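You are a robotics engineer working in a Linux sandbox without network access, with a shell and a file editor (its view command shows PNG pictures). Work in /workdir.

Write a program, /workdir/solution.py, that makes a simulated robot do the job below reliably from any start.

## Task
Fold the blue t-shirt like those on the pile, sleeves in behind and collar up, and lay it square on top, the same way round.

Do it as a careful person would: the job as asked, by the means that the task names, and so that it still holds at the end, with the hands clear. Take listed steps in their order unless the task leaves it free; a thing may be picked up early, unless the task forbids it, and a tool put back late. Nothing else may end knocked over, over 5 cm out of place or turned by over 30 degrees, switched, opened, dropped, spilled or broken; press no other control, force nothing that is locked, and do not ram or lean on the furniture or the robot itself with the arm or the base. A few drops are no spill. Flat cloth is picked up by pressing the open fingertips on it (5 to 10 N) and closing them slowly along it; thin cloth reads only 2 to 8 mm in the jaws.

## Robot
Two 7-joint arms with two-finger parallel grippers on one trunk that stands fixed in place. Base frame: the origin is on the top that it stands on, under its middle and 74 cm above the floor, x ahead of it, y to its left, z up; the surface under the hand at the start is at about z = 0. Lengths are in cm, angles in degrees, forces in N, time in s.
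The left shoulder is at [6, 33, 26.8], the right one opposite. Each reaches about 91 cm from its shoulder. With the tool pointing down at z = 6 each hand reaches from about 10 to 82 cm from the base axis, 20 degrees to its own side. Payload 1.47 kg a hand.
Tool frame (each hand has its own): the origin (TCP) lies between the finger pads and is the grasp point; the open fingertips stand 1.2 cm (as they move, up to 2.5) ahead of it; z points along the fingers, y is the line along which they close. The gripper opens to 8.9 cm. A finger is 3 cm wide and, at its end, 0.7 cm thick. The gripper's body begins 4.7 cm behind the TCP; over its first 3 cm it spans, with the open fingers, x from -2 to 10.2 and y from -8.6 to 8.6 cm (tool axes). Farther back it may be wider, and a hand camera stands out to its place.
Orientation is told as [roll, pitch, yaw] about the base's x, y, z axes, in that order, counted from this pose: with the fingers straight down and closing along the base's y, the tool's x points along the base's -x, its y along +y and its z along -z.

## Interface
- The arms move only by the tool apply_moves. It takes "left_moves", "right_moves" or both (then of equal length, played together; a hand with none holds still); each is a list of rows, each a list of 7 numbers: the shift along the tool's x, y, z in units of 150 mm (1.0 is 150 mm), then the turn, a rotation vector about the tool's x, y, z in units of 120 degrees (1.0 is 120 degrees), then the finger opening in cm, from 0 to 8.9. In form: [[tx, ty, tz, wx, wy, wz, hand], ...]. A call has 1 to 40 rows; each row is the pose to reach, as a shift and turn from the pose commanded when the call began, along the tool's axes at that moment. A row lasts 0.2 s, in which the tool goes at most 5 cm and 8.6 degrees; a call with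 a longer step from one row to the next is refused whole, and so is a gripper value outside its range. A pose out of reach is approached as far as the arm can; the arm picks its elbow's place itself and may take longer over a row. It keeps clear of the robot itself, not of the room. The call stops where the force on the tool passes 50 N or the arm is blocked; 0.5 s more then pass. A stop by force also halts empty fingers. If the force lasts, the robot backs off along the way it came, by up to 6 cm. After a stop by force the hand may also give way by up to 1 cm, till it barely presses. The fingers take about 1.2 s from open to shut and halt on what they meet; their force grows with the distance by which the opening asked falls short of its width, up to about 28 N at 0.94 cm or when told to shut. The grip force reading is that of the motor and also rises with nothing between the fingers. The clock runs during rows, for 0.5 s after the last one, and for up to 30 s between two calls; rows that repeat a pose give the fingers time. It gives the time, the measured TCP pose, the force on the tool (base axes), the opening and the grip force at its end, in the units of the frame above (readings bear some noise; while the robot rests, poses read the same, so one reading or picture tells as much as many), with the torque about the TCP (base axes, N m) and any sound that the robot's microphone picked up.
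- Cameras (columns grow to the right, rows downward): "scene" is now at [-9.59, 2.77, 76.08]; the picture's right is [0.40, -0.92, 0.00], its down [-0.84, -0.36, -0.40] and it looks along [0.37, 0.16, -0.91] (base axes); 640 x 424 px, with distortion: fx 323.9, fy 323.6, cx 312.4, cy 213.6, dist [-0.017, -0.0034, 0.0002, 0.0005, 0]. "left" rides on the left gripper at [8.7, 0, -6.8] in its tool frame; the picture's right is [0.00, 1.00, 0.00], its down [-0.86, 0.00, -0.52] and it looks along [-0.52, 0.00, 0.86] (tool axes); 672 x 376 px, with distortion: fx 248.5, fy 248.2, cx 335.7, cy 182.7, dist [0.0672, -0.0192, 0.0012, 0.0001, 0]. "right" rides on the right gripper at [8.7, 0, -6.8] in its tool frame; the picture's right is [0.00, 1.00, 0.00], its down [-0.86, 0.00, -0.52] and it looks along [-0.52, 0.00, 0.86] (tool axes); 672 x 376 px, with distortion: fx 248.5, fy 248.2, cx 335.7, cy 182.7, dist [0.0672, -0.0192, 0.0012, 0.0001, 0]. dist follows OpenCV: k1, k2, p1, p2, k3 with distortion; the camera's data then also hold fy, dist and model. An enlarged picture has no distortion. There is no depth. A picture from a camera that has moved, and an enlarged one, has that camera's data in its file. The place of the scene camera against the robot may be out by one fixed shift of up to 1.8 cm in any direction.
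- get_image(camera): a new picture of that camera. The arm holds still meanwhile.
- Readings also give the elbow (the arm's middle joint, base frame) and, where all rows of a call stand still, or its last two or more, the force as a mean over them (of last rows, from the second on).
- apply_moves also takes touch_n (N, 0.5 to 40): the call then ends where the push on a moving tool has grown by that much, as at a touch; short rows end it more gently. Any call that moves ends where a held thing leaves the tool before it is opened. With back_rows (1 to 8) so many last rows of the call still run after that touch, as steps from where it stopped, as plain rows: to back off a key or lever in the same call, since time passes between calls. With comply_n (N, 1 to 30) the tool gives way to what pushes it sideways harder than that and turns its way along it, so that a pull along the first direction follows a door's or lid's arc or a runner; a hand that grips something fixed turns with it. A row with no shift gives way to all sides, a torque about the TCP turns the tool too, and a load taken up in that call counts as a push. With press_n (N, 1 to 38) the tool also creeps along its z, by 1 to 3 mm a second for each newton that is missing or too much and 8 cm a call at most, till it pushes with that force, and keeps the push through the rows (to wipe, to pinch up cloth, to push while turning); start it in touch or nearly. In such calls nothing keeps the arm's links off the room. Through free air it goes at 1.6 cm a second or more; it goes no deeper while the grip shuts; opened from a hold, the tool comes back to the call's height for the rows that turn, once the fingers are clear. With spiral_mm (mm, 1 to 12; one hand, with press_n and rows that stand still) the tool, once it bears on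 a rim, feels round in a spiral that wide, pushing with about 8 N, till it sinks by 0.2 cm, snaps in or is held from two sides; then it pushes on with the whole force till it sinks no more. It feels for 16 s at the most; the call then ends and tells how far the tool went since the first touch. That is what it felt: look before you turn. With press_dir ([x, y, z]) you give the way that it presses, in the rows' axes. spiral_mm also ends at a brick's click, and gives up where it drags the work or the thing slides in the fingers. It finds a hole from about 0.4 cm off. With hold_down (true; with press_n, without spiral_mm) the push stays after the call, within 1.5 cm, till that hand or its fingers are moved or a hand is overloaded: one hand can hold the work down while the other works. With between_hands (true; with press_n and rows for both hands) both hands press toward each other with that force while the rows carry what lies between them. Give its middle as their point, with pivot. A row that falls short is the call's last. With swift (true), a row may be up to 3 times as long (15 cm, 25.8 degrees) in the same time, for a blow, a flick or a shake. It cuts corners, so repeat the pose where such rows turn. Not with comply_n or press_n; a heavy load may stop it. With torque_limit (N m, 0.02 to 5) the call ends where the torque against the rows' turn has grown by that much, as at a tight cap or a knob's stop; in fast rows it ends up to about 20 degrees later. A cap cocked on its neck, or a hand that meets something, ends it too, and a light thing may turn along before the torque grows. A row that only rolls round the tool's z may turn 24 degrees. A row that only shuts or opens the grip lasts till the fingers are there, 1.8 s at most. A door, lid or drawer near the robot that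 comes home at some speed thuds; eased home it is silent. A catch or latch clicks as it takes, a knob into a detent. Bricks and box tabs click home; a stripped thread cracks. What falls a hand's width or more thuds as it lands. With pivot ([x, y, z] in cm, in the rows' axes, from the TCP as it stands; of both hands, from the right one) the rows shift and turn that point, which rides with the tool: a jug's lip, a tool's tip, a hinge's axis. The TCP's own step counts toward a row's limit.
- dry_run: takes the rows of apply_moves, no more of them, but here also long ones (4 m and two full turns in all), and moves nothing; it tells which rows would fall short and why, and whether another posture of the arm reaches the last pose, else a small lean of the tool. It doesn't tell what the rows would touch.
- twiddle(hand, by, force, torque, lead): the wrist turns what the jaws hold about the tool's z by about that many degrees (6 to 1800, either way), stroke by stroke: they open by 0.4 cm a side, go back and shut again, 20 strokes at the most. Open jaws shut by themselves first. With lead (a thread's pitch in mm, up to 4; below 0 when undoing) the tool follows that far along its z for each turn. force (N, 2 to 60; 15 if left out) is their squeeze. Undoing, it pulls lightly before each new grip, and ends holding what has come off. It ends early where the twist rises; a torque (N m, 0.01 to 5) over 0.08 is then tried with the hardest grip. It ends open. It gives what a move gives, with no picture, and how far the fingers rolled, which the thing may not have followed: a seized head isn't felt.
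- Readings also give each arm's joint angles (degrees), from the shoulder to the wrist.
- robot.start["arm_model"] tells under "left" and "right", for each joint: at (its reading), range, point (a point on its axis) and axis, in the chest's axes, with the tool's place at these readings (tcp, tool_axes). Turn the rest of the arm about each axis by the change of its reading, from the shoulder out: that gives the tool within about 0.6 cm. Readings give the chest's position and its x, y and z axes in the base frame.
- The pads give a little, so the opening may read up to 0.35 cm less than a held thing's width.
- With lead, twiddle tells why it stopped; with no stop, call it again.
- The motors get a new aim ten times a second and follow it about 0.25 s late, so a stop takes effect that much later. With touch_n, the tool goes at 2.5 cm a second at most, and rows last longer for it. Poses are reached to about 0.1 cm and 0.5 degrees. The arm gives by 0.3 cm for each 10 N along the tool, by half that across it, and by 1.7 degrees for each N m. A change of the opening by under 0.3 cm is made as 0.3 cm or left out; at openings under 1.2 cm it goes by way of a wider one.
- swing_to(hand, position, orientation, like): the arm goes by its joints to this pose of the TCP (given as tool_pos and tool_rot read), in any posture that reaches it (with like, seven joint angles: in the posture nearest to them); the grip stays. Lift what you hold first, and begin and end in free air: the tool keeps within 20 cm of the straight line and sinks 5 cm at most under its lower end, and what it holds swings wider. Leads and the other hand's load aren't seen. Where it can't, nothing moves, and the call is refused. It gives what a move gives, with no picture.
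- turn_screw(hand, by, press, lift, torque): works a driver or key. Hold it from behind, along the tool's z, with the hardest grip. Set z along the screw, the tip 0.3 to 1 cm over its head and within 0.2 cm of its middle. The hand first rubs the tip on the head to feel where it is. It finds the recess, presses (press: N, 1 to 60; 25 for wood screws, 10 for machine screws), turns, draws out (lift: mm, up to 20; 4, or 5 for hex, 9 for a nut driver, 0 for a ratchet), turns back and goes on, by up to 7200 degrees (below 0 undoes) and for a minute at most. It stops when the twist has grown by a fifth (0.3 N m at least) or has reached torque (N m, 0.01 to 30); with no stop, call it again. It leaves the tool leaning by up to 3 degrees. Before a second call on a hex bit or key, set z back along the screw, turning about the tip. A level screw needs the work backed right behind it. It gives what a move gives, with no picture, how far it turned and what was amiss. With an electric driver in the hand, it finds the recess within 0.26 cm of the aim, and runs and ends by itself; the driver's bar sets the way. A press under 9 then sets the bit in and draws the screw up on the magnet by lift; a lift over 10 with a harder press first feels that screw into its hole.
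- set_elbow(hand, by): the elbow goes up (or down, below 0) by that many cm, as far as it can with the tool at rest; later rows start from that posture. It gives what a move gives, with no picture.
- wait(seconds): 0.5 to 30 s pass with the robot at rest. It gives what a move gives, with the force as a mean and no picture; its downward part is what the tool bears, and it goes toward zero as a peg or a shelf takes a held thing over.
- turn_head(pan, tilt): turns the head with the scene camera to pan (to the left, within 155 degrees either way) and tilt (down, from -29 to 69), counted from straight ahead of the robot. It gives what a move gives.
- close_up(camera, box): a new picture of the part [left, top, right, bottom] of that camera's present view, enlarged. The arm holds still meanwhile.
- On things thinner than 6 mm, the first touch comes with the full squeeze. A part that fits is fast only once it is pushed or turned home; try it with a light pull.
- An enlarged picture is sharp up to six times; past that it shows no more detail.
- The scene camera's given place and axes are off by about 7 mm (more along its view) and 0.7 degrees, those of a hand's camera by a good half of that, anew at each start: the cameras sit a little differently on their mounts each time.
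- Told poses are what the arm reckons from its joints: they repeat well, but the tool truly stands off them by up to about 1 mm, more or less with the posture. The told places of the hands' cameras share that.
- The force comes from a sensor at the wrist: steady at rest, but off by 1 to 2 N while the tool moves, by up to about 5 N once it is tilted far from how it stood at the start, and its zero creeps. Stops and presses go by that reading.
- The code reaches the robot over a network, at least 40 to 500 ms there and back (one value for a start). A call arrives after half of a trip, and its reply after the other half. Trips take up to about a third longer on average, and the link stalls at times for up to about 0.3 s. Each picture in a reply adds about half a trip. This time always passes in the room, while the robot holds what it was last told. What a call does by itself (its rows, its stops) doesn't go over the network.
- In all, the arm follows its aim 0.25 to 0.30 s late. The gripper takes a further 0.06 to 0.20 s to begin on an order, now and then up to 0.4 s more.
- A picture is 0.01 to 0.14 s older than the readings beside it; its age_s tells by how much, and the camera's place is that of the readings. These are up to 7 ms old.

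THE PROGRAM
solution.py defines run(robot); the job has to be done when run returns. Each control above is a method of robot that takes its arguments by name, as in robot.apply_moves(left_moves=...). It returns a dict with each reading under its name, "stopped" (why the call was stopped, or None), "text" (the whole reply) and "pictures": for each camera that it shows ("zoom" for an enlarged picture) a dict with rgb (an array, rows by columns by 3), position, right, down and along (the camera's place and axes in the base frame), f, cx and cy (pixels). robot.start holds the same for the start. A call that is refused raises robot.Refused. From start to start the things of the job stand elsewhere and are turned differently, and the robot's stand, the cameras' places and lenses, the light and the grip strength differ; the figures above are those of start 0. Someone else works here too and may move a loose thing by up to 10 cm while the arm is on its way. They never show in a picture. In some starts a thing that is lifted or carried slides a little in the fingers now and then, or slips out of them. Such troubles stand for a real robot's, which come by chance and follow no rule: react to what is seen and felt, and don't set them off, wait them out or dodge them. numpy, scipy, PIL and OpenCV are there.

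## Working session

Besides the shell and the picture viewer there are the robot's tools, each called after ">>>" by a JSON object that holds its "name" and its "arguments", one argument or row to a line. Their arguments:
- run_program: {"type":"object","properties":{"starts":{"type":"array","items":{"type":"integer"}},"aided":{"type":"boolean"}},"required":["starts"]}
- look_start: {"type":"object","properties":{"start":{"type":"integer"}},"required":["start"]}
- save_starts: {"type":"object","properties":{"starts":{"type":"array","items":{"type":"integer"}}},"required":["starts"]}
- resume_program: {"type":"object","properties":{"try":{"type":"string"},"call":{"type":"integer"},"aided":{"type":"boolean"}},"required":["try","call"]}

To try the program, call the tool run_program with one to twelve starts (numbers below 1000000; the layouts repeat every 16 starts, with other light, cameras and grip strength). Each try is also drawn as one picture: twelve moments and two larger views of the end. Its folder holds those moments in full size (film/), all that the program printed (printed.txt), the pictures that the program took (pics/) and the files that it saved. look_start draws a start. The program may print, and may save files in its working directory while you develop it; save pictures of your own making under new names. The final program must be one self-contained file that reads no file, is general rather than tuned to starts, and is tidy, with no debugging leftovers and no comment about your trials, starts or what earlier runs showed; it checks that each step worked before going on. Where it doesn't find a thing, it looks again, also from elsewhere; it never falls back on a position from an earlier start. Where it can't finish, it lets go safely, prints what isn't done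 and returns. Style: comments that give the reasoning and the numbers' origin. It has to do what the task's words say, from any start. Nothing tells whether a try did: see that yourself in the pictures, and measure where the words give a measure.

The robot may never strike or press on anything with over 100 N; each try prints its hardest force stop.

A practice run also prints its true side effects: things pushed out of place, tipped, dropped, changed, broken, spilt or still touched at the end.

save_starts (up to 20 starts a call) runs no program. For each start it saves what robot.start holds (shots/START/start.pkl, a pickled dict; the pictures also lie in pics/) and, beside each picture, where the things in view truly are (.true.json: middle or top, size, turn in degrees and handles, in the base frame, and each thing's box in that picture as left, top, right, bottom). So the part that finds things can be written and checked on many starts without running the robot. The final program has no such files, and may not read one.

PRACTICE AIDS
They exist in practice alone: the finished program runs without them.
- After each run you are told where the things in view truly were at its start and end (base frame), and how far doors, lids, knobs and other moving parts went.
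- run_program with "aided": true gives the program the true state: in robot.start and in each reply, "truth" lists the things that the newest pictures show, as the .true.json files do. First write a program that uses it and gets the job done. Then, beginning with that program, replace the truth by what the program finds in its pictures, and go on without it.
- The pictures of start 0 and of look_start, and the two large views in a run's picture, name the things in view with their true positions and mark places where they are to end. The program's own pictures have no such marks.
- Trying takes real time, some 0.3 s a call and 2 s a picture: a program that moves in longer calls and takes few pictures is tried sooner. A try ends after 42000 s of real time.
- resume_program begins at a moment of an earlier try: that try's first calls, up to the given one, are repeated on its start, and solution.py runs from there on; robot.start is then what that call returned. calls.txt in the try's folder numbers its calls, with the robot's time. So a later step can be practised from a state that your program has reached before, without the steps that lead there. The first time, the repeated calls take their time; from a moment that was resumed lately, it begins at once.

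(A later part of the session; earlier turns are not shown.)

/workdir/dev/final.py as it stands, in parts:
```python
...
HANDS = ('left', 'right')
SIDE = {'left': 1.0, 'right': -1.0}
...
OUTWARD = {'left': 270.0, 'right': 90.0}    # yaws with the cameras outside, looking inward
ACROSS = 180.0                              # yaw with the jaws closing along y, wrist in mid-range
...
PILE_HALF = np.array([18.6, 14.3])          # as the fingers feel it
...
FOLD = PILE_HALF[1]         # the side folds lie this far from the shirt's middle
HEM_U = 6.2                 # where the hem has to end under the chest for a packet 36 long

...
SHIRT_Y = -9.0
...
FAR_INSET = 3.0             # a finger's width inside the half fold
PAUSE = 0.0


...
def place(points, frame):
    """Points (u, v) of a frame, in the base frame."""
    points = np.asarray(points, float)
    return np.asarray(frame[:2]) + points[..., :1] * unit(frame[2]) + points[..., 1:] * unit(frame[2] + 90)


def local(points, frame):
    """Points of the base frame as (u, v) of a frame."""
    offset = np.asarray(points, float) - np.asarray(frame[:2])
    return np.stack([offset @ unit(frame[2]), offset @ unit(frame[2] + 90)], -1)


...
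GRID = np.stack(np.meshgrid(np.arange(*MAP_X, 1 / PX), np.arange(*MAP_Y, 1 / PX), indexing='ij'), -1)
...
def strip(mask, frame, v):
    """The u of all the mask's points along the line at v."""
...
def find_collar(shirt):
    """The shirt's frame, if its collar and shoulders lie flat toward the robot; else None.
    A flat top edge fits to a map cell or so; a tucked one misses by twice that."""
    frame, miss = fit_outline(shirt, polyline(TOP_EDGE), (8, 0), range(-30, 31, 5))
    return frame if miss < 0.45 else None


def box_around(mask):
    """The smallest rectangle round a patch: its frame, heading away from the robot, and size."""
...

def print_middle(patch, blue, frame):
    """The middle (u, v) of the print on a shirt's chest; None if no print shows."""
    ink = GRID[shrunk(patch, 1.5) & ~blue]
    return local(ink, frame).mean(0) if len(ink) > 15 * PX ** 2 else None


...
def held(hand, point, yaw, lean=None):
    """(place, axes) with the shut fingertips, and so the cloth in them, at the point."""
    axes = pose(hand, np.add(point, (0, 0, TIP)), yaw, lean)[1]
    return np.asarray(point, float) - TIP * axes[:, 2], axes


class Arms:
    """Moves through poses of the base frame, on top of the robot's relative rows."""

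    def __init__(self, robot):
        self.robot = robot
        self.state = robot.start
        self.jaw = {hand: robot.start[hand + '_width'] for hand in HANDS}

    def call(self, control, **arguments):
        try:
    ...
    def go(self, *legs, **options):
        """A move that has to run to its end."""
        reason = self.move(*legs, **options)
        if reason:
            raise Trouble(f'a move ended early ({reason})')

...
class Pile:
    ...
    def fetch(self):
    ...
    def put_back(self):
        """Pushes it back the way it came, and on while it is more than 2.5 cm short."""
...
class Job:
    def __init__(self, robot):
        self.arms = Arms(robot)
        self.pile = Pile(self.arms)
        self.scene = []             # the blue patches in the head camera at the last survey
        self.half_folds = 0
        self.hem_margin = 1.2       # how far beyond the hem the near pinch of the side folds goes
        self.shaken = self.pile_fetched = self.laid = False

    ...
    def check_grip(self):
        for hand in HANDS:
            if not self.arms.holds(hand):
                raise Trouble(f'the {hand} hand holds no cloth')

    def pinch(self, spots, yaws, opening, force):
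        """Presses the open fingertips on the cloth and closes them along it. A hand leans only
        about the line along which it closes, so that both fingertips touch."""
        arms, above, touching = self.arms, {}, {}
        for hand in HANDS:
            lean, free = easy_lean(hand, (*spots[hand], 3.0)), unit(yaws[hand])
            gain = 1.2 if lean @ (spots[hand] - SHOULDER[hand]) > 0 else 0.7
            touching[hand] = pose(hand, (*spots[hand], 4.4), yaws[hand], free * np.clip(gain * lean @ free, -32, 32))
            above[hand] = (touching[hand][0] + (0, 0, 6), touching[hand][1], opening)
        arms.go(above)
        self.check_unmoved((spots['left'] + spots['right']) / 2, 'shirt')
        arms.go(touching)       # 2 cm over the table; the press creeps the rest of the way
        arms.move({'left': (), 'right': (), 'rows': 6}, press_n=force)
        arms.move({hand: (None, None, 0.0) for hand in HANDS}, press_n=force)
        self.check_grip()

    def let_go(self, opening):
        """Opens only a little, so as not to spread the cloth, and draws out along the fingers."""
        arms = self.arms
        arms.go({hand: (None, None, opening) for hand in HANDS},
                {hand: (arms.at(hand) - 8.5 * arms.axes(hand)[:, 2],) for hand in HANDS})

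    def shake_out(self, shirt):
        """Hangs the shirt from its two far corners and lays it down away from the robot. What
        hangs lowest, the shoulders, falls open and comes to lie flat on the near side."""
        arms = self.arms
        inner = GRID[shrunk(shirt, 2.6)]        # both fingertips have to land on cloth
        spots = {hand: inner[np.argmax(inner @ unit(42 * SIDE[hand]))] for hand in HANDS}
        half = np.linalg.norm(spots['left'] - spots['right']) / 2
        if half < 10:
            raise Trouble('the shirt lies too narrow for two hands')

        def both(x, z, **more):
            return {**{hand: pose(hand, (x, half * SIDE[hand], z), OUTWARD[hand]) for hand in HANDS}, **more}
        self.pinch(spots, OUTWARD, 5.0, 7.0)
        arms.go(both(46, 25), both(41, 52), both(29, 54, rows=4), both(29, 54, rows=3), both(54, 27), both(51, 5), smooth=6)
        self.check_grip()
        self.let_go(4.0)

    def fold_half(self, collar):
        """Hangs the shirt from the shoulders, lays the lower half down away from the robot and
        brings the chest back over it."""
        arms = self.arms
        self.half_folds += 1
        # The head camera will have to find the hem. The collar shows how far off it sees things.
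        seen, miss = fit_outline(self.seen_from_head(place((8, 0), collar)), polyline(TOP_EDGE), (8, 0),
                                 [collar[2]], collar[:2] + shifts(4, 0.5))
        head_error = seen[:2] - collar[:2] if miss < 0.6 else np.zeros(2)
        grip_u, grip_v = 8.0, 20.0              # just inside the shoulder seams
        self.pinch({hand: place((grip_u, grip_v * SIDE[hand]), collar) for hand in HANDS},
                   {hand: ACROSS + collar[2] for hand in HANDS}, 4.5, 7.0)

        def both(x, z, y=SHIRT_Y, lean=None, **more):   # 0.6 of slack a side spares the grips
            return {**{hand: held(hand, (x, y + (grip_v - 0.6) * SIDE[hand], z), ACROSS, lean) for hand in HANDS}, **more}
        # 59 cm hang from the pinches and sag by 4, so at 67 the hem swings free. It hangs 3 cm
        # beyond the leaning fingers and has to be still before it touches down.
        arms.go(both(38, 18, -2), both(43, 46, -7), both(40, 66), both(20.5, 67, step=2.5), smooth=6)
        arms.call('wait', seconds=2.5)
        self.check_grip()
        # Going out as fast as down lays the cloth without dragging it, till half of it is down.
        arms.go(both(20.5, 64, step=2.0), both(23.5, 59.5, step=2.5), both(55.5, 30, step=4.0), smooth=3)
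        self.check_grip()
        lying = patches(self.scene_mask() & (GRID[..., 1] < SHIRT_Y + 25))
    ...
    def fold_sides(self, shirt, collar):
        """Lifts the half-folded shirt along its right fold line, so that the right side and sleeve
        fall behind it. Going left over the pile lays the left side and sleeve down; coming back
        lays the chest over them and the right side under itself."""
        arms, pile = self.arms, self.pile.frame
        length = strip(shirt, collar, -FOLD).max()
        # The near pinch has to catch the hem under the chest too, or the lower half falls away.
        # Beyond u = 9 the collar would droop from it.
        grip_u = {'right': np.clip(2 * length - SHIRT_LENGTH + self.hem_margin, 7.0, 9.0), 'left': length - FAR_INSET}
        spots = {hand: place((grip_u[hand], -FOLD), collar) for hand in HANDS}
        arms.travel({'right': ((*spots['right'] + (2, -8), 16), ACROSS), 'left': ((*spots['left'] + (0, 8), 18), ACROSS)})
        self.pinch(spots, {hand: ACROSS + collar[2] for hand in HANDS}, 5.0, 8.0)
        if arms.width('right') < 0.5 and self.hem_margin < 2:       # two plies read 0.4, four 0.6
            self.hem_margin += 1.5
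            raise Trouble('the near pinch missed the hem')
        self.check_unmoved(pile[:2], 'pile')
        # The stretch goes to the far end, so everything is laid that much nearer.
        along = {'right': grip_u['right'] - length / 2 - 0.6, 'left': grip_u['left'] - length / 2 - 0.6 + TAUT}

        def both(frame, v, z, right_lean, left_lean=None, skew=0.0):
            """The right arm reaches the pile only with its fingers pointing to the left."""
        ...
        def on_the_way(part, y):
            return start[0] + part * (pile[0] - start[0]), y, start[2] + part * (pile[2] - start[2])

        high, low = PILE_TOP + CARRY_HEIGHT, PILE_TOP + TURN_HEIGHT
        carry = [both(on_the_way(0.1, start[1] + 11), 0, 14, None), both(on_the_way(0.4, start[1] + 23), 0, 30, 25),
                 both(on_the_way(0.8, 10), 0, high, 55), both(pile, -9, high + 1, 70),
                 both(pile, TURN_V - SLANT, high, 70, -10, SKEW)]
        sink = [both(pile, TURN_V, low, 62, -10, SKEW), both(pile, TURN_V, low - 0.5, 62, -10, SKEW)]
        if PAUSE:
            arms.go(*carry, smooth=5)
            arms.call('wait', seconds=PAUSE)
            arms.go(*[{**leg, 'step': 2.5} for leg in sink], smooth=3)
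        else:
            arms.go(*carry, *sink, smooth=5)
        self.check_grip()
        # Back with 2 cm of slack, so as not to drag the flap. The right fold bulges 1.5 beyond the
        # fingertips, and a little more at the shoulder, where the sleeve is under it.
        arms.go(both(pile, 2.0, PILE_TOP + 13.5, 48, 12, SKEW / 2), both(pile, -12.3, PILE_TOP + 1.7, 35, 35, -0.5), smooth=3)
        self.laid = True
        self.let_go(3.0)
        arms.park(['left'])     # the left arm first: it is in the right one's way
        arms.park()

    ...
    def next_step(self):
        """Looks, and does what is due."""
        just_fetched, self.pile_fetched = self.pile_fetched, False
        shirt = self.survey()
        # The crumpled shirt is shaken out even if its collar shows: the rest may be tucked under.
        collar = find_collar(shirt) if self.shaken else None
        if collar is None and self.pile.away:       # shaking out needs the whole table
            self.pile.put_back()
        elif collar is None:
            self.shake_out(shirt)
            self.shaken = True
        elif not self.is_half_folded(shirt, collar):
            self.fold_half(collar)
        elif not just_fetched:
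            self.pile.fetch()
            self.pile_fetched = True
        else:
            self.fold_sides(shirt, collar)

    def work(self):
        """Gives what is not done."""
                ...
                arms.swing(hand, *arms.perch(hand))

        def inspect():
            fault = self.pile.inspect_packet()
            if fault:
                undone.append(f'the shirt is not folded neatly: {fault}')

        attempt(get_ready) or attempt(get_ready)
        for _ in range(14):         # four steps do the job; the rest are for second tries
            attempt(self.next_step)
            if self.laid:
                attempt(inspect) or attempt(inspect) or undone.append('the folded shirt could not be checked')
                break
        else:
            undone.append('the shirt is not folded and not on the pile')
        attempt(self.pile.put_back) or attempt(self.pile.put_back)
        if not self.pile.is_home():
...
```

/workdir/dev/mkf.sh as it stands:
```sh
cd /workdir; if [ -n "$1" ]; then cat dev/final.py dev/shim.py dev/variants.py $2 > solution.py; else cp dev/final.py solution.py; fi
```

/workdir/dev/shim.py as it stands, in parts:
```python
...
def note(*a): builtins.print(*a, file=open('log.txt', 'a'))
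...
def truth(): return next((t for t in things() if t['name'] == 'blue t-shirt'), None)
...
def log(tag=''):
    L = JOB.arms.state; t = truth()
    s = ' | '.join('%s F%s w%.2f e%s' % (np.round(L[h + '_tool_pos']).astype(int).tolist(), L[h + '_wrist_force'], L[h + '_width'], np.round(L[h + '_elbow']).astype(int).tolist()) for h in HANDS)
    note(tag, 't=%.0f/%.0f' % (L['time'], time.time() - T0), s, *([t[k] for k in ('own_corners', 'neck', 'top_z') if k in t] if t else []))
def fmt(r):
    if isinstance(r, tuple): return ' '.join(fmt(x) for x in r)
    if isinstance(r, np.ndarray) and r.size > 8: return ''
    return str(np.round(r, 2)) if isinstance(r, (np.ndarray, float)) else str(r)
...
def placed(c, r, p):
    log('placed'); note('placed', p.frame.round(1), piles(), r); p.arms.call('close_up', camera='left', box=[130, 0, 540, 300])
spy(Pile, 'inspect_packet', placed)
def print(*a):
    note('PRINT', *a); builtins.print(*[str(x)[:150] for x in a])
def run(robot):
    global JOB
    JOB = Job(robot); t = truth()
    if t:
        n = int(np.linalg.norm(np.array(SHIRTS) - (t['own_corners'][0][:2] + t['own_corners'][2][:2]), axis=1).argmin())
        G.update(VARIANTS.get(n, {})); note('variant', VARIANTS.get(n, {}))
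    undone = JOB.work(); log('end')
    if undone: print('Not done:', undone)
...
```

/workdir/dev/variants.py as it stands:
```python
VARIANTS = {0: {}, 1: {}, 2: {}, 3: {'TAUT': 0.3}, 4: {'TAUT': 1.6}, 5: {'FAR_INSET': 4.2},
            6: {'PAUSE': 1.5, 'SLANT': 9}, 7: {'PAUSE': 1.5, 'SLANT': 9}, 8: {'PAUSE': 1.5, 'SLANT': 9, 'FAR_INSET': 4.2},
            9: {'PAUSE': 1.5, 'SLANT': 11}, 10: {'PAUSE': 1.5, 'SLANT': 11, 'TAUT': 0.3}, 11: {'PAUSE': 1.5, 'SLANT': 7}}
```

```bash
cd /workdir && cp dev/final.py dev/final_023.py && python3 - <<'EOF'
import re
p='dev/final.py'; s=open(p).read()
def rep(a,b):
    global s
    assert s.count(a)==1,(s.count(a),a)
    s=s.replace(a,b)
rep("PAUSE = 0.0\n","")
rep("""        if PAUSE:
            arms.go(*carry, smooth=5)
            arms.call('wait', seconds=PAUSE)
            arms.go(*[{**leg, 'step': 2.5} for leg in sink], smooth=3)
        else:
            arms.go(*carry, *sink, smooth=5)
""","""        arms.go(*carry, *sink, smooth=5)
""")
rep("HEM_U = 6.2                 # where the hem has to end under the chest for a packet 36 long",
    "HEM_U = 6.8                 # where the hem has to end under the chest for a packet 36.3 long")
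rep("""        self.half_folds = 0
""","""        self.shakes = 0
""")
rep("self.shaken = self.pile_fetched = self.laid = False","self.halved = self.pile_fetched = self.laid = False")
rep("""        self.half_folds += 1
""","")
rep("""        self.pinch(spots, OUTWARD, 5.0, 7.0)
""","""        self.pinch(spots, OUTWARD, 5.0, 7.0)
        self.shakes, self.halved = self.shakes + 1, False
""")
rep("""                   {hand: ACROSS + collar[2] for hand in HANDS}, 4.5, 7.0)

        def both(x, z, y=SHIRT_Y, lean=None, **more):   # 0.6 of slack a side spares the grips
            return {**{hand: held(hand, (x, y + (grip_v - 0.6) * SIDE[hand], z), ACROSS, lean) for hand in HANDS}, **more}
""","""                   {hand: ACROSS + collar[2] for hand in HANDS}, 4.5, 7.0)
        self.halved, both = False, abreast(grip_v)
""")
rep("""        self.check_grip()
        self.let_go(4.0)

    def is_half_folded(self, shirt, collar):
        \"\"\"Whether it has the pile's length all across and lies where the side folds can start.
        After two tries the whole 2.5 cm that are allowed will do.\"\"\"
        if not self.half_folds or abs(collar[2]) > 8 or abs(collar[1] - SHIRT_Y) > 3.5 or not 15 < collar[0] < 23:
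            return False
        lengths = np.array([strip(shirt, collar, v).max() for v in (-FOLD, 0, FOLD)])
        return bool(np.abs(lengths - 36.0).max() < (1.8 if self.half_folds < 3 else 2.8))
""","""        self.check_grip()
        self.halved = True
        self.let_go(4.0)

    def lay_again(self, shirt):
        \"\"\"For a half fold that is rumpled or lies in the wrong place: hangs the shirt from its fold,
        so that the chest falls smooth, and lays it down collar first.\"\"\"
        arms, grip_v = self.arms, 18.5          # the body is 45 wide
        box, size = box_around(shirt)
        points = local(GRID[shirt], box)
        body = points[points[:, 0] > size[0] / 2 - 6, 1]        # the sleeves end short of the fold
        middle = (body.min() + body.max()) / 2
        lines = {hand: middle + grip_v * SIDE[hand] for hand in HANDS}
        self.pinch({hand: place((strip(shirt, box, v).max() - 3.0, v), box) for hand, v in lines.items()},
                   {hand: ACROSS + box[2] for hand in HANDS}, 4.5, 8.0)
        self.halved, both = False, abreast(grip_v)
        # 33 cm hang from the pinches; again the hands go out as fast as down.
        arms.go(both(42, 15), both(31, 33), both(21, 39, step=2.5), smooth=5)
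        arms.call('wait', seconds=2.0)
        self.check_grip()
        arms.go(both(21, 36, step=2.0), both(49, 5, step=3.5), both(51.5, 1.5, rows=3), smooth=3)
        self.check_grip()
        self.halved = True
        self.let_go(4.0)
""")
rep("""class Arms:
""","""def abreast(half_span):
    \"\"\"Gives a maker of legs for two hands that hold the shirt side by side, with 0.6 of slack
    each to spare the grips.\"\"\"
    def leg(x, z, y=SHIRT_Y, lean=None, **more):
        return {**{hand: held(hand, (x, y + (half_span - 0.6) * SIDE[hand], z), ACROSS, lean) for hand in HANDS}, **more}
    return leg


class Arms:
""")
rep("""def print_middle(""","""def has_half_size(shirt):
    \"\"\"Whether it is as large as a half-folded shirt, rumpled or not: no more than 2.5 longer than
    the pile's shirts, and 45 wide plus what the sleeves add.\"\"\"
    length, width = box_around(shirt)[1]
    return 28 < length < 2 * PILE_HALF[0] + 2.5 and 42 < width < 64


def is_ready_for_sides(shirt, collar):
    \"\"\"Whether a half-folded shirt lies where the side folds can start, without a tuck that
    shortens it. They add 1 cm to its length, which then has to be within 2.5 of the pile's.\"\"\"
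    if collar is None or abs(collar[2]) > 8 or abs(collar[1] - SHIRT_Y) > 3.5 or not 15 < collar[0] < 23:
        return False
    return np.mean([strip(shirt, collar, v).max() for v in (-FOLD, 0, FOLD)]) > 2 * PILE_HALF[0] - 3.5


def print_middle(""")
rep("""        collar = find_collar(shirt) if self.shaken else None
        if collar is None and self.pile.away:       # shaking out needs the whole table
            self.pile.put_back()
        elif collar is None:
            self.shake_out(shirt)
            self.shaken = True
        elif not self.is_half_folded(shirt, collar):
            self.fold_half(collar)
        elif not just_fetched:
            self.pile.fetch()
            self.pile_fetched = True
        else:
            self.fold_sides(shirt, collar)
""","""        collar = find_collar(shirt) if self.shakes else None
        if self.halved and has_half_size(shirt):
            if not is_ready_for_sides(shirt, collar):
                self.lay_again(shirt)
            elif not just_fetched:
                self.pile.fetch()
                self.pile_fetched = True
            else:
                self.fold_sides(shirt, collar)
        elif collar is not None:
            self.fold_half(collar)
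        elif self.pile.away:        # shaking out needs the whole table
            self.pile.put_back()
        else:
            self.shake_out(shirt)
""")
rep("for _ in range(14):         # four steps do the job; the rest are for second tries","for _ in range(10):         # four steps do the job; the rest are for second tries")
rep("self.hem_margin), 7.0, 9.0)" if False else "SHIRT_LENGTH + self.hem_margin, 7.0, 9.0)","SHIRT_LENGTH + self.hem_margin, 7.5, 9.0)")
rep("if arms.width('right') < 0.5 and self.hem_margin < 2:       # two plies read 0.4, four 0.6","if arms.width('right') < 0.46 and self.hem_margin < 2:      # two plies read 0.4, four 0.5 to 0.8")
open(p,'w').write(s)
EOF
cat dev/replay.py; sed -n 1,200p dev/kin.py | head -150
```

```text
"""replay.py LAYOUT RUNDIR [v]: the mock arms, with pictures from a real run chosen by the stage"""
import sys, glob, json, numpy as np; sys.path.insert(0,'/workdir/dev')
from kin import *; from vis import load
ns={}; exec(open('/workdir/solution.py').read(),ns); st=int(sys.argv[1]); d=sys.argv[2]
P=[(f,load(f)) for f in sorted(glob.glob(d+'/pics/*.png')) if 'zoom' not in f and '/000_' not in f]
class M(Mock):
    stage=0; pile=None
    def get_image(s,camera):
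        r=s.rep(); c=sys._getframe(3).f_code.co_name; c2=sys._getframe(4).f_code.co_name
        if camera=='scene': L=[p for f,p in P if 'scene' in f]; pic=L[1] if c2=='fold_half' else L[0]
        elif c=='look':
            L=[p for f,p in P if 'left' in f and p['position'][2]>50 and p['position'][0]<48]; a=fk('left',s.q['left'])[0]
            if J.laid: L=L[len(L)//2+ (len(L)%2):]
            pic=min(L,key=lambda p:round(np.linalg.norm(np.array(p['position'][:2])-a[:2]-[0,6])/3))
        else:
            L=[p for f,p in P if camera in f and abs(p['position'][2]-42.8)<1]; pic=L[min(2,J.shaken+J.half_folds)]
        r['pictures']={camera:pic}; return r
m=M(st,None,verbose=len(sys.argv)>3); J=ns['JOB']=ns['Job'](m); ns['Job'].check_unmoved=lambda *a:None
r0=m.rep
def rep():
    r=r0()
    for h in('left','right'): r[h+'_width']=max(m.w[h],0.6)
    return r
m.rep=rep
print(J.work(), 'sim %.0f'%m.t)
import numpy as np, pickle
from scipy.spatial.transform import Rotation as Rot
AM = pickle.load(open('/workdir/shots/0/start.pkl','rb'))['arm_model']
CH = np.array([0,0,26.8])
def fk(h,q):
    m=AM[h]; R=np.eye(3); t=np.zeros(3); P=[]; A=[]
    for i in range(7):
        p=np.array(m['point'][i]); a=np.array(m['axis'][i]); a=a/np.linalg.norm(a)
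        P.append(R@p+t+CH); A.append(R@a)
        Ri=Rot.from_rotvec(a*np.radians(q[i]-m['at'][i])).as_matrix()
        t=R@(p-Ri@p)+t; R=R@Ri
    return R@np.array(m['tcp'])+t+CH, R@np.array(m['tool_axes']).T, np.array(P), np.array(A)
def ik(h,q,p,R,it=30,bias=0.03):
    q=np.array(q,float); lim=np.array(AM[h]['range'])
    for k in range(it):
        pc,Rc,P,A=fk(h,q)
        e=np.r_[p-pc,30*Rot.from_matrix(R@Rc.T).as_rotvec()]
        if np.linalg.norm(e)<0.02 and k>0: break
        J=np.vstack([np.cross(A,pc-P).T,30*A.T])
        Ji=J.T@np.linalg.inv(J@J.T+1.0*np.eye(6))
        n=np.zeros(7); n[2]=-np.radians(q[2])*bias*(k<3)
        d=Ji@e+(np.eye(7)-Ji@J)@n
        d*=min(1,0.2/max(1e-9,np.abs(d).max()))
        q=np.clip(q+np.degrees(d),lim[:,0]+.5,lim[:,1]-.5)
    pc,Rc,P,A=fk(h,q)
    return q,np.linalg.norm(p-pc),np.degrees(np.linalg.norm(Rot.from_matrix(R@Rc.T).as_rotvec())),P
R0=np.diag([-1.,1.,-1.])
class Mock:
    """kinematics-only stand-in that reports reach, joint and wall margins"""
    class Refused(Exception): pass
    mock=1
    def __init__(s,start=3,truth=None,verbose=True):
        s.start=pickle.load(open(f'/workdir/shots/{start}/start.pkl','rb'))
        s.q={h:np.array(s.start[h+'_joint angles']) for h in('left','right')}
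        s.w={'left':8.9,'right':8.9}; s.t=0; s.truth=truth; s.start['truth']=truth; s.n=0; s.verbose=verbose; s.worst=[]
    def rep(s):
        r={'stopped':None,'text':'','time':s.t,'pictures':s.start['pictures'],'truth':s.truth}
        for h in s.q:
            p,R,P,A=fk(h,s.q[h]); r[h+'_tool_pos']=p.round(2).tolist(); r[h+'_tool_rot']=Rot.from_matrix(R@R0.T).as_euler('xyz',degrees=True).round(2).tolist()
            r[h+'_wrist_force']=[0,0,0]; r[h+'_width']=max(s.w[h],0.3); r[h+'_grip_force']=0; r[h+'_joint angles']=s.q[h].round(1).tolist(); r[h+'_elbow']=P[3].round(1).tolist()
        return r
    def apply_moves(s,left_moves=None,right_moves=None,**kw):
        s.n+=1; mv={h:m for h,m in(('left',left_moves),('right',right_moves)) if m}
        base={h:fk(h,s.q[h])[:2] for h in mv}; n=len(next(iter(mv.values()))); s.t+=0.2*n+.5
        st={h:dict(err=0,ang=0,ex=99,ey=-99,j4=0,j4m=999,j6=-99,j7=0,j5=0) for h in mv}; gap=999; prev={h:np.zeros(6) for h in mv}
        k=3 if kw.get('swift') else 1
        for i in range(n):
            for h in mv:
                r=np.array(mv[h][i]); p0,R=base[h]
                assert np.linalg.norm(r[:3]-prev[h][:3])*15<=5.0*k, 'step'
                assert np.degrees((Rot.from_rotvec(np.radians(r[3:6]*120))*Rot.from_rotvec(np.radians(prev[h][3:6]*120)).inv()).magnitude())<=(24 if np.abs(r[3:5]-prev[h][3:5]).max()<1e-3 else 8.6*k), 'turn'
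                prev[h]=r[:6]
                s.q[h],e,a,P=ik(h,s.q[h],p0+R@r[:3]*15,R@Rot.from_rotvec(np.radians(r[3:6]*120)).as_matrix()); s.w[h]=r[6]
                d=st[h]; q=s.q[h]
                d['err']=max(d['err'],e); d['ang']=max(d['ang'],a); d['ex']=min(d['ex'],P[3][0]); d['ey']=max(d['ey'],P[3][1],P[4][1]); d['j4']=max(d['j4'],q[3]); d['j4m']=min(d['j4m'],q[3]); d['j6']=max(d['j6'],q[5]); d['j7']=max(d['j7'],abs(q[6])); d['j5']=max(d['j5'],abs(q[4]))
            pts=[]
            for h in s.q:
                p,R,P,A=fk(h,s.q[h]); ch=[P[0]-[0,0,22],P[0],P[3],P[4],P[6],p-6*R[:,2]]
                pts.append(np.vstack([np.linspace(a,b,6) for a,b in zip(ch,ch[1:])]))
            g=np.linalg.norm(pts[0][:,None]-pts[1][None],axis=2).min()
            if g<gap: gap=g; gat=fk('right',s.q['right'])[0].round()
        for h,d in st.items():
            bad=[k for k,c in(('REACH',d['err']>.3 or d['ang']>1),('WALL',d['ex']<-7),('J4',d['j4']>174),('J6',d['j6']>170),('J7',d['j7']>168),('J5',d['j5']>165),('GAP',gap<15)) if c]
            if bad: s.worst.append((s.n,h,bad))
            if bad or s.verbose: print('   mock call',s.n,h,' '.join(f'{k}={v:.0f}' for k,v in d.items()),'gap=%.0f'%gap,*([gat] if gap<15 else []),fk(h,s.q[h])[0].round(0),*bad)
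        return s.rep()
    def swing_to(s,hand,position,orientation,like=None):
        s.n+=1; R=Rot.from_euler('xyz',orientation,degrees=True).as_matrix()@R0
        s.q[hand],e,a,P=ik(hand,like if like is not None else s.q[hand],np.array(position,float),R,100); s.t+=4
        return s.rep()
    def turn_head(s,**k): s.n+=1; s.t+=1; return s.rep()
    def get_image(s,**k): s.n+=1; s.t+=.7; return s.rep()
    def wait(s,**k): s.n+=1; return s.rep()
    def close_up(s,**k): s.n+=1; r=s.rep(); r['pictures']={'zoom':s.start['pictures']['scene']}; return r
if __name__=='__main__':
    import sys, json
    st=int(sys.argv[1]); ns={}
    exec(open('/workdir/solution.py').read(),ns)
    ns['log']=lambda *a,**k:None
    m=Mock(st,json.load(open(f'/workdir/shots/{st}/pics/000_scene.true.json'))['things'],verbose=len(sys.argv)>2)
    import os
    if os.environ.get('T'): m.start['time']=float(os.environ['T'])
    if os.environ.get('HOME0'):
        for h,sg in(('left',1),('right',-1)): m.swing_to(h,[42,27*sg,36],[0,0,-90*sg],[10,-20,0,115,0,90,100])
        m.start.update({k:v for k,v in m.rep().items() if k!='time'})
    ns['run'](m); print('sim time',m.t)
```

```bash
cd /workdir && python3 - <<'EOF'
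p='dev/shim.py'; s=open(p).read()
s=s.replace("for k in ('own_corners', 'neck', 'top_z') if k in t]","for k in ('own_corners', 'neck', 'top_z') if k in t]")
s=s.replace("""    log('placed'); note(""","""    log('placed'); t = truth(); t and note('true', t); note(""")
s=s.replace("""def run(robot):
    global JOB
    JOB = Job(robot); t = truth()
    if t:
""","""RELAY = 0
_ready = is_ready_for_sides
def is_ready_for_sides(shirt, collar):
    global RELAY
    ok = _ready(shirt, collar); note('ready', ok, fmt(box_around(shirt))); RELAY -= 1
    return ok and RELAY < 0
def run(robot):
    global JOB
    JOB = Job(robot); t = truth()
    if robot.start['time'] > 1: JOB.shakes, JOB.halved = 1, True
    elif t:
""")
open(p,'w').write(s)
p='dev/replay.py'; s=open(p).read()
s=s.replace("J.shaken+J.half_folds","J.shakes+J.halved").replace("print(J.work()","ns['RELAY']=int(len(sys.argv)>4)\nprint(J.work()")
open(p,'w').write(s)
p='dev/variants.py'; s=open(p).read()
s=s[:s.index('VARIANTS')]+"""VARIANTS = {12: {}, 13: {}, 14: {'FAR_INSET': 4.2}, 15: {'FAR_INSET': 4.2}, 0: {'FAR_INSET': 4.2, 'SKEW': 2.3}, 1: {'FAR_INSET': 4.2, 'SKEW': 2.3},
            2: {'SKEW': 2.3}, 3: {'FAR_INSET': 4.2, 'SLANT': 5.0}, 4: {'FAR_INSET': 5.5, 'SKEW': 2.3},
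            5: {'RELAY': 1}, 6: {'RELAY': 1, 'FAR_INSET': 4.2}, 7: {'RELAY': 1, 'FAR_INSET': 4.2}}
"""
open(p,'w').write(s)
EOF
sh dev/mkf.sh dev && python3 dev/replay.py 1 runs/022_start33 v r 2>&1 | cut -c1-170 | sed -n 1,200p | awk 'NR>30 && NR<75 || /[A-Z]{3}|sim/'; cat log.txt | cut -c1-150 | grep -v ^fit | head -30; rm log.txt
```

```text
   mock call 20 left err=0 ang=0 ex=-2 ey=36 j4=142 j4m=117 j6=85 j7=100 j5=14 gap=40 [42. 27. 36.]
   mock call 20 right err=0 ang=0 ex=-2 ey=-28 j4=150 j4m=117 j6=85 j7=97 j5=3 gap=40 [ 42. -27.  36.]
   mock call 21 left err=0 ang=0 ex=1 ey=34 j4=126 j4m=119 j6=81 j7=94 j5=1 gap=37 [49.  9. 10.]
   mock call 21 right err=0 ang=0 ex=0 ey=-28 j4=137 j4m=120 j6=81 j7=90 j5=2 gap=37 [ 48. -28.  10.]
   mock call 22 left err=0 ang=0 ex=18 ey=27 j4=123 j4m=122 j6=40 j7=28 j5=2 gap=37 [49.  9.  4.]
   mock call 22 right err=0 ang=0 ex=14 ey=-29 j4=139 j4m=138 j6=36 j7=9 j5=1 gap=37 [ 48. -28.   4.]
   mock call 23 left err=0 ang=0 ex=20 ey=26 j4=123 j4m=123 j6=36 j7=28 j5=2 gap=37 [49.  9.  4.]
   mock call 23 right err=0 ang=0 ex=17 ey=-29 j4=139 j4m=139 j6=31 j7=9 j5=1 gap=37 [ 48. -28.   4.]
   mock call 24 left err=0 ang=0 ex=20 ey=26 j4=123 j4m=123 j6=36 j7=28 j5=2 gap=37 [49.  9.  4.]
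   mock call 24 right err=0 ang=0 ex=17 ey=-29 j4=139 j4m=139 j6=31 j7=9 j5=1 gap=37 [ 48. -28.   4.]
   mock call 25 left err=0 ang=0 ex=-1 ey=37 j4=130 j4m=108 j6=107 j7=51 j5=5 gap=30 [21.  9. 41.]
   mock call 25 right err=0 ang=0 ex=-3 ey=-23 j4=143 j4m=113 j6=127 j7=18 j5=1 gap=30 [ 22. -26.  41.]
   mock call 27 left err=0 ang=0 ex=-1 ey=37 j4=129 j4m=109 j6=107 j7=51 j5=5 gap=30 [52.  9.  4.]
   mock call 27 right err=0 ang=0 ex=-4 ey=-23 j4=137 j4m=114 j6=127 j7=18 j5=2 gap=30 [ 51. -27.   4.]
   mock call 28 left err=0 ang=0 ex=17 ey=27 j4=118 j4m=115 j6=49 j7=28 j5=0 gap=36 [51.  9. 12.]
   mock call 28 right err=0 ang=0 ex=14 ey=-28 j4=131 j4m=128 j6=46 j7=7 j5=1 gap=36 [ 51. -27.  12.]
   mock call 29 left err=0 ang=0 ex=0 ey=35 j4=122 j4m=117 j6=85 j7=101 j5=2 gap=37 [42. 27. 36.]
   mock call 29 right err=0 ang=0 ex=0 ey=-28 j4=129 j4m=117 j6=85 j7=98 j5=2 gap=37 [ 42. -27.  36.]
   mock call 32 left err=0 ang=0 ex=8 ey=54 j4=160 j4m=158 j6=49 j7=119 j5=2 gap=57 [-3. 61. 10.]
   mock call 33 left err=0 ang=0 ex=5 ey=54 j4=163 j4m=162 j6=31 j7=121 j5=5 gap=63 [-3. 61.  2.]
   mock call 34 left err=0 ang=0 ex=5 ey=54 j4=169 j4m=165 j6=20 j7=118 j5=13 gap=65 [16. 59.  2.]
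   mock call 35 left err=0 ang=0 ex=7 ey=52 j4=169 j4m=169 j6=19 j7=92 j5=13 gap=65 [13. 59.  2.]
   mock call 36 left err=0 ang=0 ex=7 ey=58 j4=165 j4m=147 j6=71 j7=90 j5=10 gap=58 [13. 59. 17.]
   mock call 39 left err=0 ang=0 ex=13 ey=69 j4=115 j4m=113 j6=53 j7=152 j5=1 gap=66 [36. 75. 10.]
   mock call 40 left err=0 ang=0 ex=15 ey=69 j4=117 j4m=117 j6=42 j7=152 j5=2 gap=66 [36. 75.  2.]
   mock call 41 left err=0 ang=0 ex=10 ey=67 j4=160 j4m=121 j6=35 j7=151 j5=5 gap=66 [32. 51.  2.]
   mock call 42 left err=0 ang=0 ex=11 ey=49 j4=158 j4m=158 j6=22 j7=123 j5=5 gap=66 [31. 53.  2.]
   mock call 43 left err=0 ang=0 ex=2 ey=49 j4=157 j4m=148 j6=58 j7=121 j5=3 gap=61 [31. 53. 17.]
   mock call 46 left err=0 ang=0 ex=-0 ey=42 j4=116 j4m=101 j6=99 j7=95 j5=15 gap=54 [42. 27. 36.]
   mock call 48 left err=0 ang=0 ex=1 ey=34 j4=117 j4m=69 j6=82 j7=97 j5=11 gap=21 [ 49. -16.  18.]
   mock call 48 right err=0 ang=0 ex=-2 ey=-29 j4=149 j4m=120 j6=85 j7=90 j5=3 gap=21 [ 26. -31.  16.]
   mock call 49 left err=0 ang=0 ex=23 ey=16 j4=67 j4m=58 j6=69 j7=60 j5=18 gap=17 [ 49. -24.  10.]
   mock call 49 right err=0 ang=0 ex=-6 ey=-26 j4=169 j4m=156 j6=74 j7=23 j5=6 gap=17 [ 24. -23.  10.]
   mock call 50 left err=0 ang=0 ex=23 ey=12 j4=60 j4m=59 j6=60 j7=61 j5=19 gap=17 [ 49. -24.   4.]
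   mock call 50 right err=0 ang=0 ex=-3 ey=-26 j4=173 j4m=171 j6=48 j7=22 j5=7 gap=17 [ 24. -23.   4.]
   mock call 51 left err=0 ang=0 ex=23 ey=11 j4=60 j4m=60 j6=57 j7=61 j5=18 gap=17 [ 49. -24.   4.]
   mock call 51 right err=0 ang=0 ex=0 ey=-26 j4=173 j4m=173 j6=39 j7=21 j5=7 gap=17 [ 24. -23.   4.]
   mock call 52 left err=0 ang=0 ex=23 ey=11 j4=60 j4m=60 j6=57 j7=61 j5=18 gap=17 [ 49. -24.   4.]
   mock call 52 right err=0 ang=0 ex=0 ey=-26 j4=173 j4m=173 j6=39 j7=21 j5=7 gap=17 [ 24. -23.   4.]
   mock call 53 left err=0 ang=0 ex=12 ey=55 j4=96 j4m=62 j6=104 j7=61 j5=17 gap=18 [48. 56. 34.]
   mock call 53 right err=0 ang=0 ex=-4 ey=22 j4=172 j4m=70 j6=68 j7=40 j5=79 gap=18 [25. 45. 33.]
   mock call 54 left err=0 ang=0 ex=10 ey=54 j4=119 j4m=98 j6=82 j7=52 j5=32 gap=19 [56. 25.  8.]
   mock call 54 right err=0 ang=0 ex=12 ey=21 j4=118 j4m=73 j6=31 j7=14 j5=70 gap=19 [31. 20.  8.]
   mock call 55 left err=0 ang=0 ex=25 ey=27 j4=99 j4m=87 j6=85 j7=52 j5=32 gap=20 [57. 21. 15.]
[] sim 183
grip:pinch t=14/0 [42, 15, 4] F[0, 0, 0] w0.60 e[14, 29, 55] | [46, -27, 4] F[0, 0, 0] w0.60 e[15, -32, 55]
grip:shake_out t=22/1 [51, 21, 5] F[0, 0, 0] w0.60 e[19, 30, 54] | [51, -21, 5] F[0, 0, 0] w0.60 e[19, -30, 54]
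laid:shake_out t=23/1 [51, 21, 14] F[0, 0, 0] w4.00 e[14, 31, 55] | [51, -21, 14] F[0, 0, 0] w4.00 e[14, -31, 55]
grip:pinch t=31/1 [38, 21, 4] F[0, 0, 0] w0.60 e[10, 32, 56] | [36, -19, 4] F[0, 0, 0] w0.60 e[10, -32, 56]
grip:fold_half t=37/1 [20, 11, 69] F[0, 0, 0] w0.60 e[0, 36, 56] | [20, -29, 69] F[0, 0, 0] w0.60 e[-4, -37, 54]
grip:fold_half t=41/1 [56, 10, 32] F[0, 0, 0] w0.60 e[17, 28, 54] | [56, -28, 32] F[0, 0, 0] w0.60 e[13, -32, 56]
strip fold_half [ 0.28 -9.49  0.  ] -14.3 24.0 71.5
grip:fold_half t=45/1 [26, 10, 3] F[0, 0, 0] w0.60 e[12, 28, 56] | [26, -28, 3] F[0, 0, 0] w0.60 e[8, -33, 56]
laid:fold_half t=46/1 [29, 10, 11] F[0, 0, 0] w4.00 e[10, 30, 56] | [29, -28, 11] F[0, 0, 0] w4.00 e[4, -34, 56]
strip is_ready_for_sides [17.58 -8.44 -2.62] -14.3 3.5 34.9
strip is_ready_for_sides [17.58 -8.44 -2.62] 0 2.1 35.8
strip is_ready_for_sides [17.58 -8.44 -2.62] 14.3 3.3 34.8
ready True [ 35.49 -10.29  -1.94] [35.85 49.59]
strip lay_again [ 35.49 -10.29  -1.94] 19.94832026082006 -10.1 16.1
strip lay_again [ 35.49 -10.29  -1.94] -17.05167973917994 -13.7 16.1
grip:pinch t=55/2 [49, 9, 4] F[0, 0, 0] w0.60 e[20, 26, 52] | [48, -28, 4] F[0, 0, 0] w0.60 e[16, -32, 55]
grip:lay_again t=59/2 [21, 9, 41] F[0, 0, 0] w0.60 e[-1, 37, 56] | [22, -26, 41] F[0, 0, 0] w0.60 e[-3, -35, 55]
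grip:lay_again t=64/2 [52, 9, 4] F[0, 0, 0] w0.60 e[21, 25, 51] | [52, -27, 4] F[0, 0, 0] w0.60 e[19, -31, 53]
laid:lay_again t=65/2 [52, 9, 12] F[0, 0, 0] w4.00 e[17, 27, 54] | [52, -27, 12] F[0, 0, 0] w4.00 e[14, -32, 55]
strip is_ready_for_sides [17.58 -8.44 -2.62] -14.3 3.5 34.9
strip is_ready_for_sides [17.58 -8.44 -2.62] 0 2.1 35.8
strip is_ready_for_sides [17.58 -8.44 -2.62] 14.3 3.3 34.8
ready True [ 35.49 -10.29  -1.94] [35.85 49.59]
ink find [ 3.39 -0.21]
home [19.86 57.17 -7.77] []
push [35.71 55.01 -7.77] got [36.8  55.03 -6.  ] []
push [37.5 35.5 10. ] got [38.3  35.22 14.33] []
pin [38.3  35.22 14.33] []
strip is_ready_for_sides [17.58 -8.44 -2.62] -14.3 3.5 34.9
strip is_ready_for_sides [17.58 -8.44 -2.62] 0 2.1 35.8
```

>>> {"name": "run_program", "arguments": {
  "starts": [60,61,62,63,64,65,66,67,68,69,70,71],
  "aided": true
}}

```text
start 60: the program ran to its end; ended at 159 s after 75 calls; force stops 0; side effects: none; picture: runs/024_start60/film.png
truly, at the start (base frame, cm): blue t-shirt middle [33.2, 7.9, 0.8], its own corners (two of the hem, then the upper outer ends) [[51.7, -10.5, 1.6], [45.7, 25.0, 1.6], [16.0, 32.7, 0.3], [25.9, -7.0, 0.9]], the middle of its top edge [15.5, 1.2, 0.6], 55% lying open
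truly, at the end (base frame, cm): blue t-shirt middle [33.6, 61.0, 5.0], its own corners (two of the hem, then the upper outer ends) [[27.0, 48.6, 6.0], [20.6, 58.6, 4.1], [26.2, 52.6, 4.0], [28.7, 64.3, 5.2]], the middle of its top edge [16.2, 58.2, 4.1], 28% lying open

start 61: the program ran to its end; ended at 193 s after 75 calls; force stops 0; side effects: none; picture: runs/024_start61/film.png
truly, at the start (base frame, cm): blue t-shirt middle [29.2, -1.8, 0.8], its own corners (two of the hem, then the upper outer ends) [[45.9, -22.0, 1.6], [43.3, 14.0, 1.6], [14.4, 24.5, 0.3], [20.5, -16.0, 0.9]], the middle of its top edge [10.9, -6.9, 0.6], 55% lying open
truly, at the end (base frame, cm): blue t-shirt middle [39.2, 54.3, 5.4], its own corners (two of the hem, then the upper outer ends) [[27.3, 48.2, 4.2], [31.6, 53.9, 4.5], [33.7, 47.4, 4.0], [34.0, 57.0, 6.2]], the middle of its top edge [20.6, 50.5, 4.1], 30% lying open; folded blue t-shirt middle [36.2, 52.9, 2.9], turned 98.0 degrees; folded blue t-shirt middle [34.7, 51.8, 0.9], turned 96.0 degrees

start 62: the program ran to its end; ended at 186 s after 77 calls; force stops 0; side effects: none; picture: runs/024_start62/film.png
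truly, at the start (base frame, cm): blue t-shirt middle [31.8, 17.0, 0.8], its own corners (two of the hem, then the upper outer ends) [[48.0, -3.5, 1.6], [46.3, 32.5, 1.6], [17.7, 43.7, 0.3], [22.8, 3.0, 0.9]], the middle of its top edge [13.4, 12.4, 0.6], 55% lying open
truly, at the end (base frame, cm): blue t-shirt middle [28.2, 71.4, 5.3], its own corners (two of the hem, then the upper outer ends) [[22.4, 59.8, 4.7], [14.9, 68.0, 4.1], [25.6, 64.5, 4.0], [34.3, 62.1, 5.2]], the middle of its top edge [12.1, 65.1, 4.1], 28% lying open

start 63: the program ran to its end; ended at 169 s after 77 calls; force stops 0; side effects: none; picture: runs/024_start63/film.png
truly, at the start (base frame, cm): blue t-shirt middle [35.0, 10.7, 0.8], its own corners (two of the hem, then the upper outer ends) [[51.3, -9.8, 1.6], [49.4, 26.2, 1.6], [20.8, 37.3, 0.3], [26.0, -3.3, 0.9]], the middle of its top edge [16.7, 6.1, 0.6], 55% lying open
truly, at the end (base frame, cm): blue t-shirt middle [37.9, 67.3, 5.2], its own corners (two of the hem, then the upper outer ends) [[29.6, 59.9, 6.0], [27.2, 71.6, 4.4], [29.9, 63.2, 4.0], [32.9, 72.4, 5.4]], the middle of its top edge [19.6, 69.9, 4.1], 29% lying open

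start 64: the program ran to its end; ended at 206 s after 93 calls; force stops 0; side effects: none; picture: runs/024_start64/film.png
truly, at the start (base frame, cm): blue t-shirt middle [29.4, 14.8, 0.8], its own corners (two of the hem, then the upper outer ends) [[41.3, -8.5, 1.6], [46.5, 27.2, 1.6], [20.7, 43.6, 0.3], [17.8, 2.8, 0.9]], the middle of its top edge [10.5, 13.8, 0.6], 55% lying open; folded blue t-shirt middle [26.3, 74.7, 2.9], turned 74.0 degrees; folded blue t-shirt middle [24.9, 74.0, 0.9], turned 71.0 degrees
truly, at the end (base frame, cm): blue t-shirt middle [28.7, 74.3, 5.1], its own corners (two of the hem, then the upper outer ends) [[15.2, 73.0, 4.1], [18.0, 79.4, 4.9], [21.9, 70.2, 4.0], [23.9, 80.3, 4.9]], the middle of its top edge [10.6, 78.6, 4.1], 30% lying open

start 65: the program ran to its end; ended at 204 s after 91 calls; force stops 0; side effects: none; picture: runs/024_start65/film.png
truly, at the start (base frame, cm): blue t-shirt middle [27.6, -5.7, 0.8], its own corners (two of the hem, then the upper outer ends) [[46.4, -23.9, 1.6], [39.9, 11.5, 1.6], [10.1, 18.8, 0.3], [20.5, -20.8, 0.9]], the middle of its top edge [10.0, -12.7, 0.6], 55% lying open
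truly, at the end (base frame, cm): blue t-shirt middle [21.3, 57.7, 5.1], its own corners (two of the hem, then the upper outer ends) [[9.9, 51.4, 5.0], [9.2, 59.9, 4.1], [13.9, 52.9, 4.0], [15.4, 60.9, 5.5]], the middle of its top edge [3.8, 59.6, 4.1], 28% lying open

start 66: the program ran to its end; ended at 211 s after 91 calls; force stops 0; side effects: none; picture: runs/024_start66/film.png
truly, at the start (base frame, cm): blue t-shirt middle [31.8, 4.5, 0.8], its own corners (two of the hem, then the upper outer ends) [[49.5, -14.7, 1.6], [45.1, 21.0, 1.6], [15.7, 30.0, 0.3], [23.8, -10.1, 0.9]], the middle of its top edge [13.8, -1.4, 0.6], 55% lying open; folded blue t-shirt middle [23.0, 59.2, 2.9], turned 85.0 degrees; folded blue t-shirt middle [21.3, 59.6, 0.9], turned 83.0 degrees
truly, at the end (base frame, cm): blue t-shirt middle [25.8, 58.8, 5.2], its own corners (two of the hem, then the upper outer ends) [[17.3, 50.3, 5.5], [15.2, 61.4, 4.4], [20.7, 53.4, 4.0], [18.7, 62.0, 5.1]], the middle of its top edge [7.1, 60.2, 4.1], 30% lying open

start 67: the program ran to its end; ended at 163 s after 75 calls; force stops 0; side effects: none; picture: runs/024_start67/film.png
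truly, at the start (base frame, cm): blue t-shirt middle [30.1, -3.5, 0.8], its own corners (two of the hem, then the upper outer ends) [[51.4, -18.8, 1.6], [39.8, 15.4, 1.6], [9.2, 18.2, 0.3], [25.3, -19.4, 0.9]], the middle of its top edge [13.7, -13.0, 0.6], 55% lying open
truly, at the end (base frame, cm): blue t-shirt middle [38.7, 55.8, 5.3], its own corners (two of the hem, then the upper outer ends) [[26.8, 48.1, 5.2], [27.6, 54.9, 4.4], [30.2, 49.5, 4.4], [34.2, 59.8, 5.5]], the middle of its top edge [21.0, 58.1, 4.1], 28% lying open; folded blue t-shirt middle [36.1, 55.8, 2.9], turned 87.0 degrees

start 68: the program ran to its end; ended at 167 s after 75 calls; force stops 0; side effects: none; picture: runs/024_start68/film.png
truly, at the start (base frame, cm): blue t-shirt middle [33.6, 11.5, 0.8], its own corners (two of the hem, then the upper outer ends) [[52.2, -6.9, 1.6], [46.1, 28.6, 1.6], [16.4, 36.3, 0.3], [26.3, -3.4, 0.9]], the middle of its top edge [15.9, 4.8, 0.6], 55% lying open; folded blue t-shirt middle [31.3, 64.1, 2.9], turned 95.0 degrees; folded blue t-shirt middle [29.8, 63.0, 0.9], turned 93.0 degrees
truly, at the end (base frame, cm): blue t-shirt middle [32.6, 64.8, 5.1], its own corners (two of the hem, then the upper outer ends) [[22.2, 60.0, 4.4], [19.4, 67.2, 4.1], [27.2, 58.5, 4.0], [25.7, 68.1, 4.8]], the middle of its top edge [14.4, 63.1, 4.1], 29% lying open

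start 69: the program ran to its end; ended at 275 s after 134 calls; force stops 0; side effects: none; picture: runs/024_start69/film.png
truly, at the start (base frame, cm): blue t-shirt middle [33.3, 12.5, 0.8], its own corners (two of the hem, then the upper outer ends) [[50.9, -6.8, 1.6], [46.6, 28.9, 1.6], [17.3, 38.1, 0.3], [25.2, -2.1, 0.9]], the middle of its top edge [15.3, 6.6, 0.6], 55% lying open; folded blue t-shirt middle [31.6, 62.3, 2.9], turned 85.0 degrees; folded blue t-shirt middle [29.9, 62.6, 0.9], turned 82.0 degrees
truly, at the end (base frame, cm): blue t-shirt middle [40.6, -4.5, 1.7], its own corners (two of the hem, then the upper outer ends) [[17.9, -9.5, 0.1], [31.3, 10.3, 0.2], [33.7, 15.5, 0.1], [47.5, -24.6, 1.3]], the middle of its top edge [31.6, -14.4, 2.5], 36% lying open
Not done: ['the shirt is not folded and not on the pile']

start 70: the program ran to its end; ended at 198 s after 88 calls; force stops 0; side effects: none; picture: runs/024_start70/film.png
truly, at the start (base frame, cm): blue t-shirt middle [35.1, 8.6, 0.8], its own corners (two of the hem, then the upper outer ends) [[53.8, -9.8, 1.6], [47.5, 25.7, 1.6], [17.8, 33.2, 0.3], [27.9, -6.5, 0.9]], the middle of its top edge [17.5, 1.7, 0.6], 55% lying open; folded blue t-shirt middle [38.4, 62.0, 2.9], turned 94.0 degrees; folded blue t-shirt middle [36.9, 61.2, 0.9], turned 91.0 degrees
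truly, at the end (base frame, cm): blue t-shirt middle [40.6, 62.5, 5.3], its own corners (two of the hem, then the upper outer ends) [[30.9, 53.5, 5.5], [30.4, 62.3, 4.9], [35.8, 54.1, 4.0], [35.8, 65.5, 5.6]], the middle of its top edge [21.7, 63.0, 4.1], 27% lying open

start 71: the program ran to its end; ended at 216 s after 104 calls; force stops 0; side effects: none; picture: runs/024_start71/film.png
truly, at the start (base frame, cm): blue t-shirt middle [32.0, 0.4, 0.8], its own corners (two of the hem, then the upper outer ends) [[50.0, -18.6, 1.6], [45.0, 17.1, 1.6], [15.6, 25.6, 0.3], [24.3, -14.4, 0.9]], the middle of its top edge [14.2, -5.9, 0.6], 55% lying open
truly, at the end (base frame, cm): blue t-shirt middle [32.0, 58.2, 5.3], its own corners (two of the hem, then the upper outer ends) [[20.6, 57.3, 4.2], [21.7, 65.0, 4.5], [24.4, 54.3, 4.0], [31.8, 54.1, 6.0]], the middle of its top edge [14.2, 63.1, 4.1], 29% lying open
```

>>> {"name": "resume_program", "arguments": {
  "try": "023_start54",
  "call": 29,
  "aided": true
}}

```text
start 54: the program ran to its end; ended at 340 s after 136 calls; force stops 0; side effects: none; picture: runs/025_start54/film.png
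truly, at the start (base frame, cm): blue t-shirt middle [35.1, 8.6, 0.8], its own corners (two of the hem, then the upper outer ends) [[53.8, -9.8, 1.6], [47.5, 25.7, 1.6], [17.8, 33.2, 0.3], [27.9, -6.5, 0.9]], the middle of its top edge [17.5, 1.7, 0.6], 55% lying open
truly, at the end (base frame, cm): blue t-shirt middle [39.9, -7.5, 1.2], its own corners (two of the hem, then the upper outer ends) [[26.3, -27.7, 0.4], [27.2, 13.8, 0.6], [36.7, 15.0, 0.1], [37.8, -28.8, 0.1]], the middle of its top edge [24.4, -6.9, 0.2], 41% lying open
Not done: ['the shirt is not folded and not on the pile']
```

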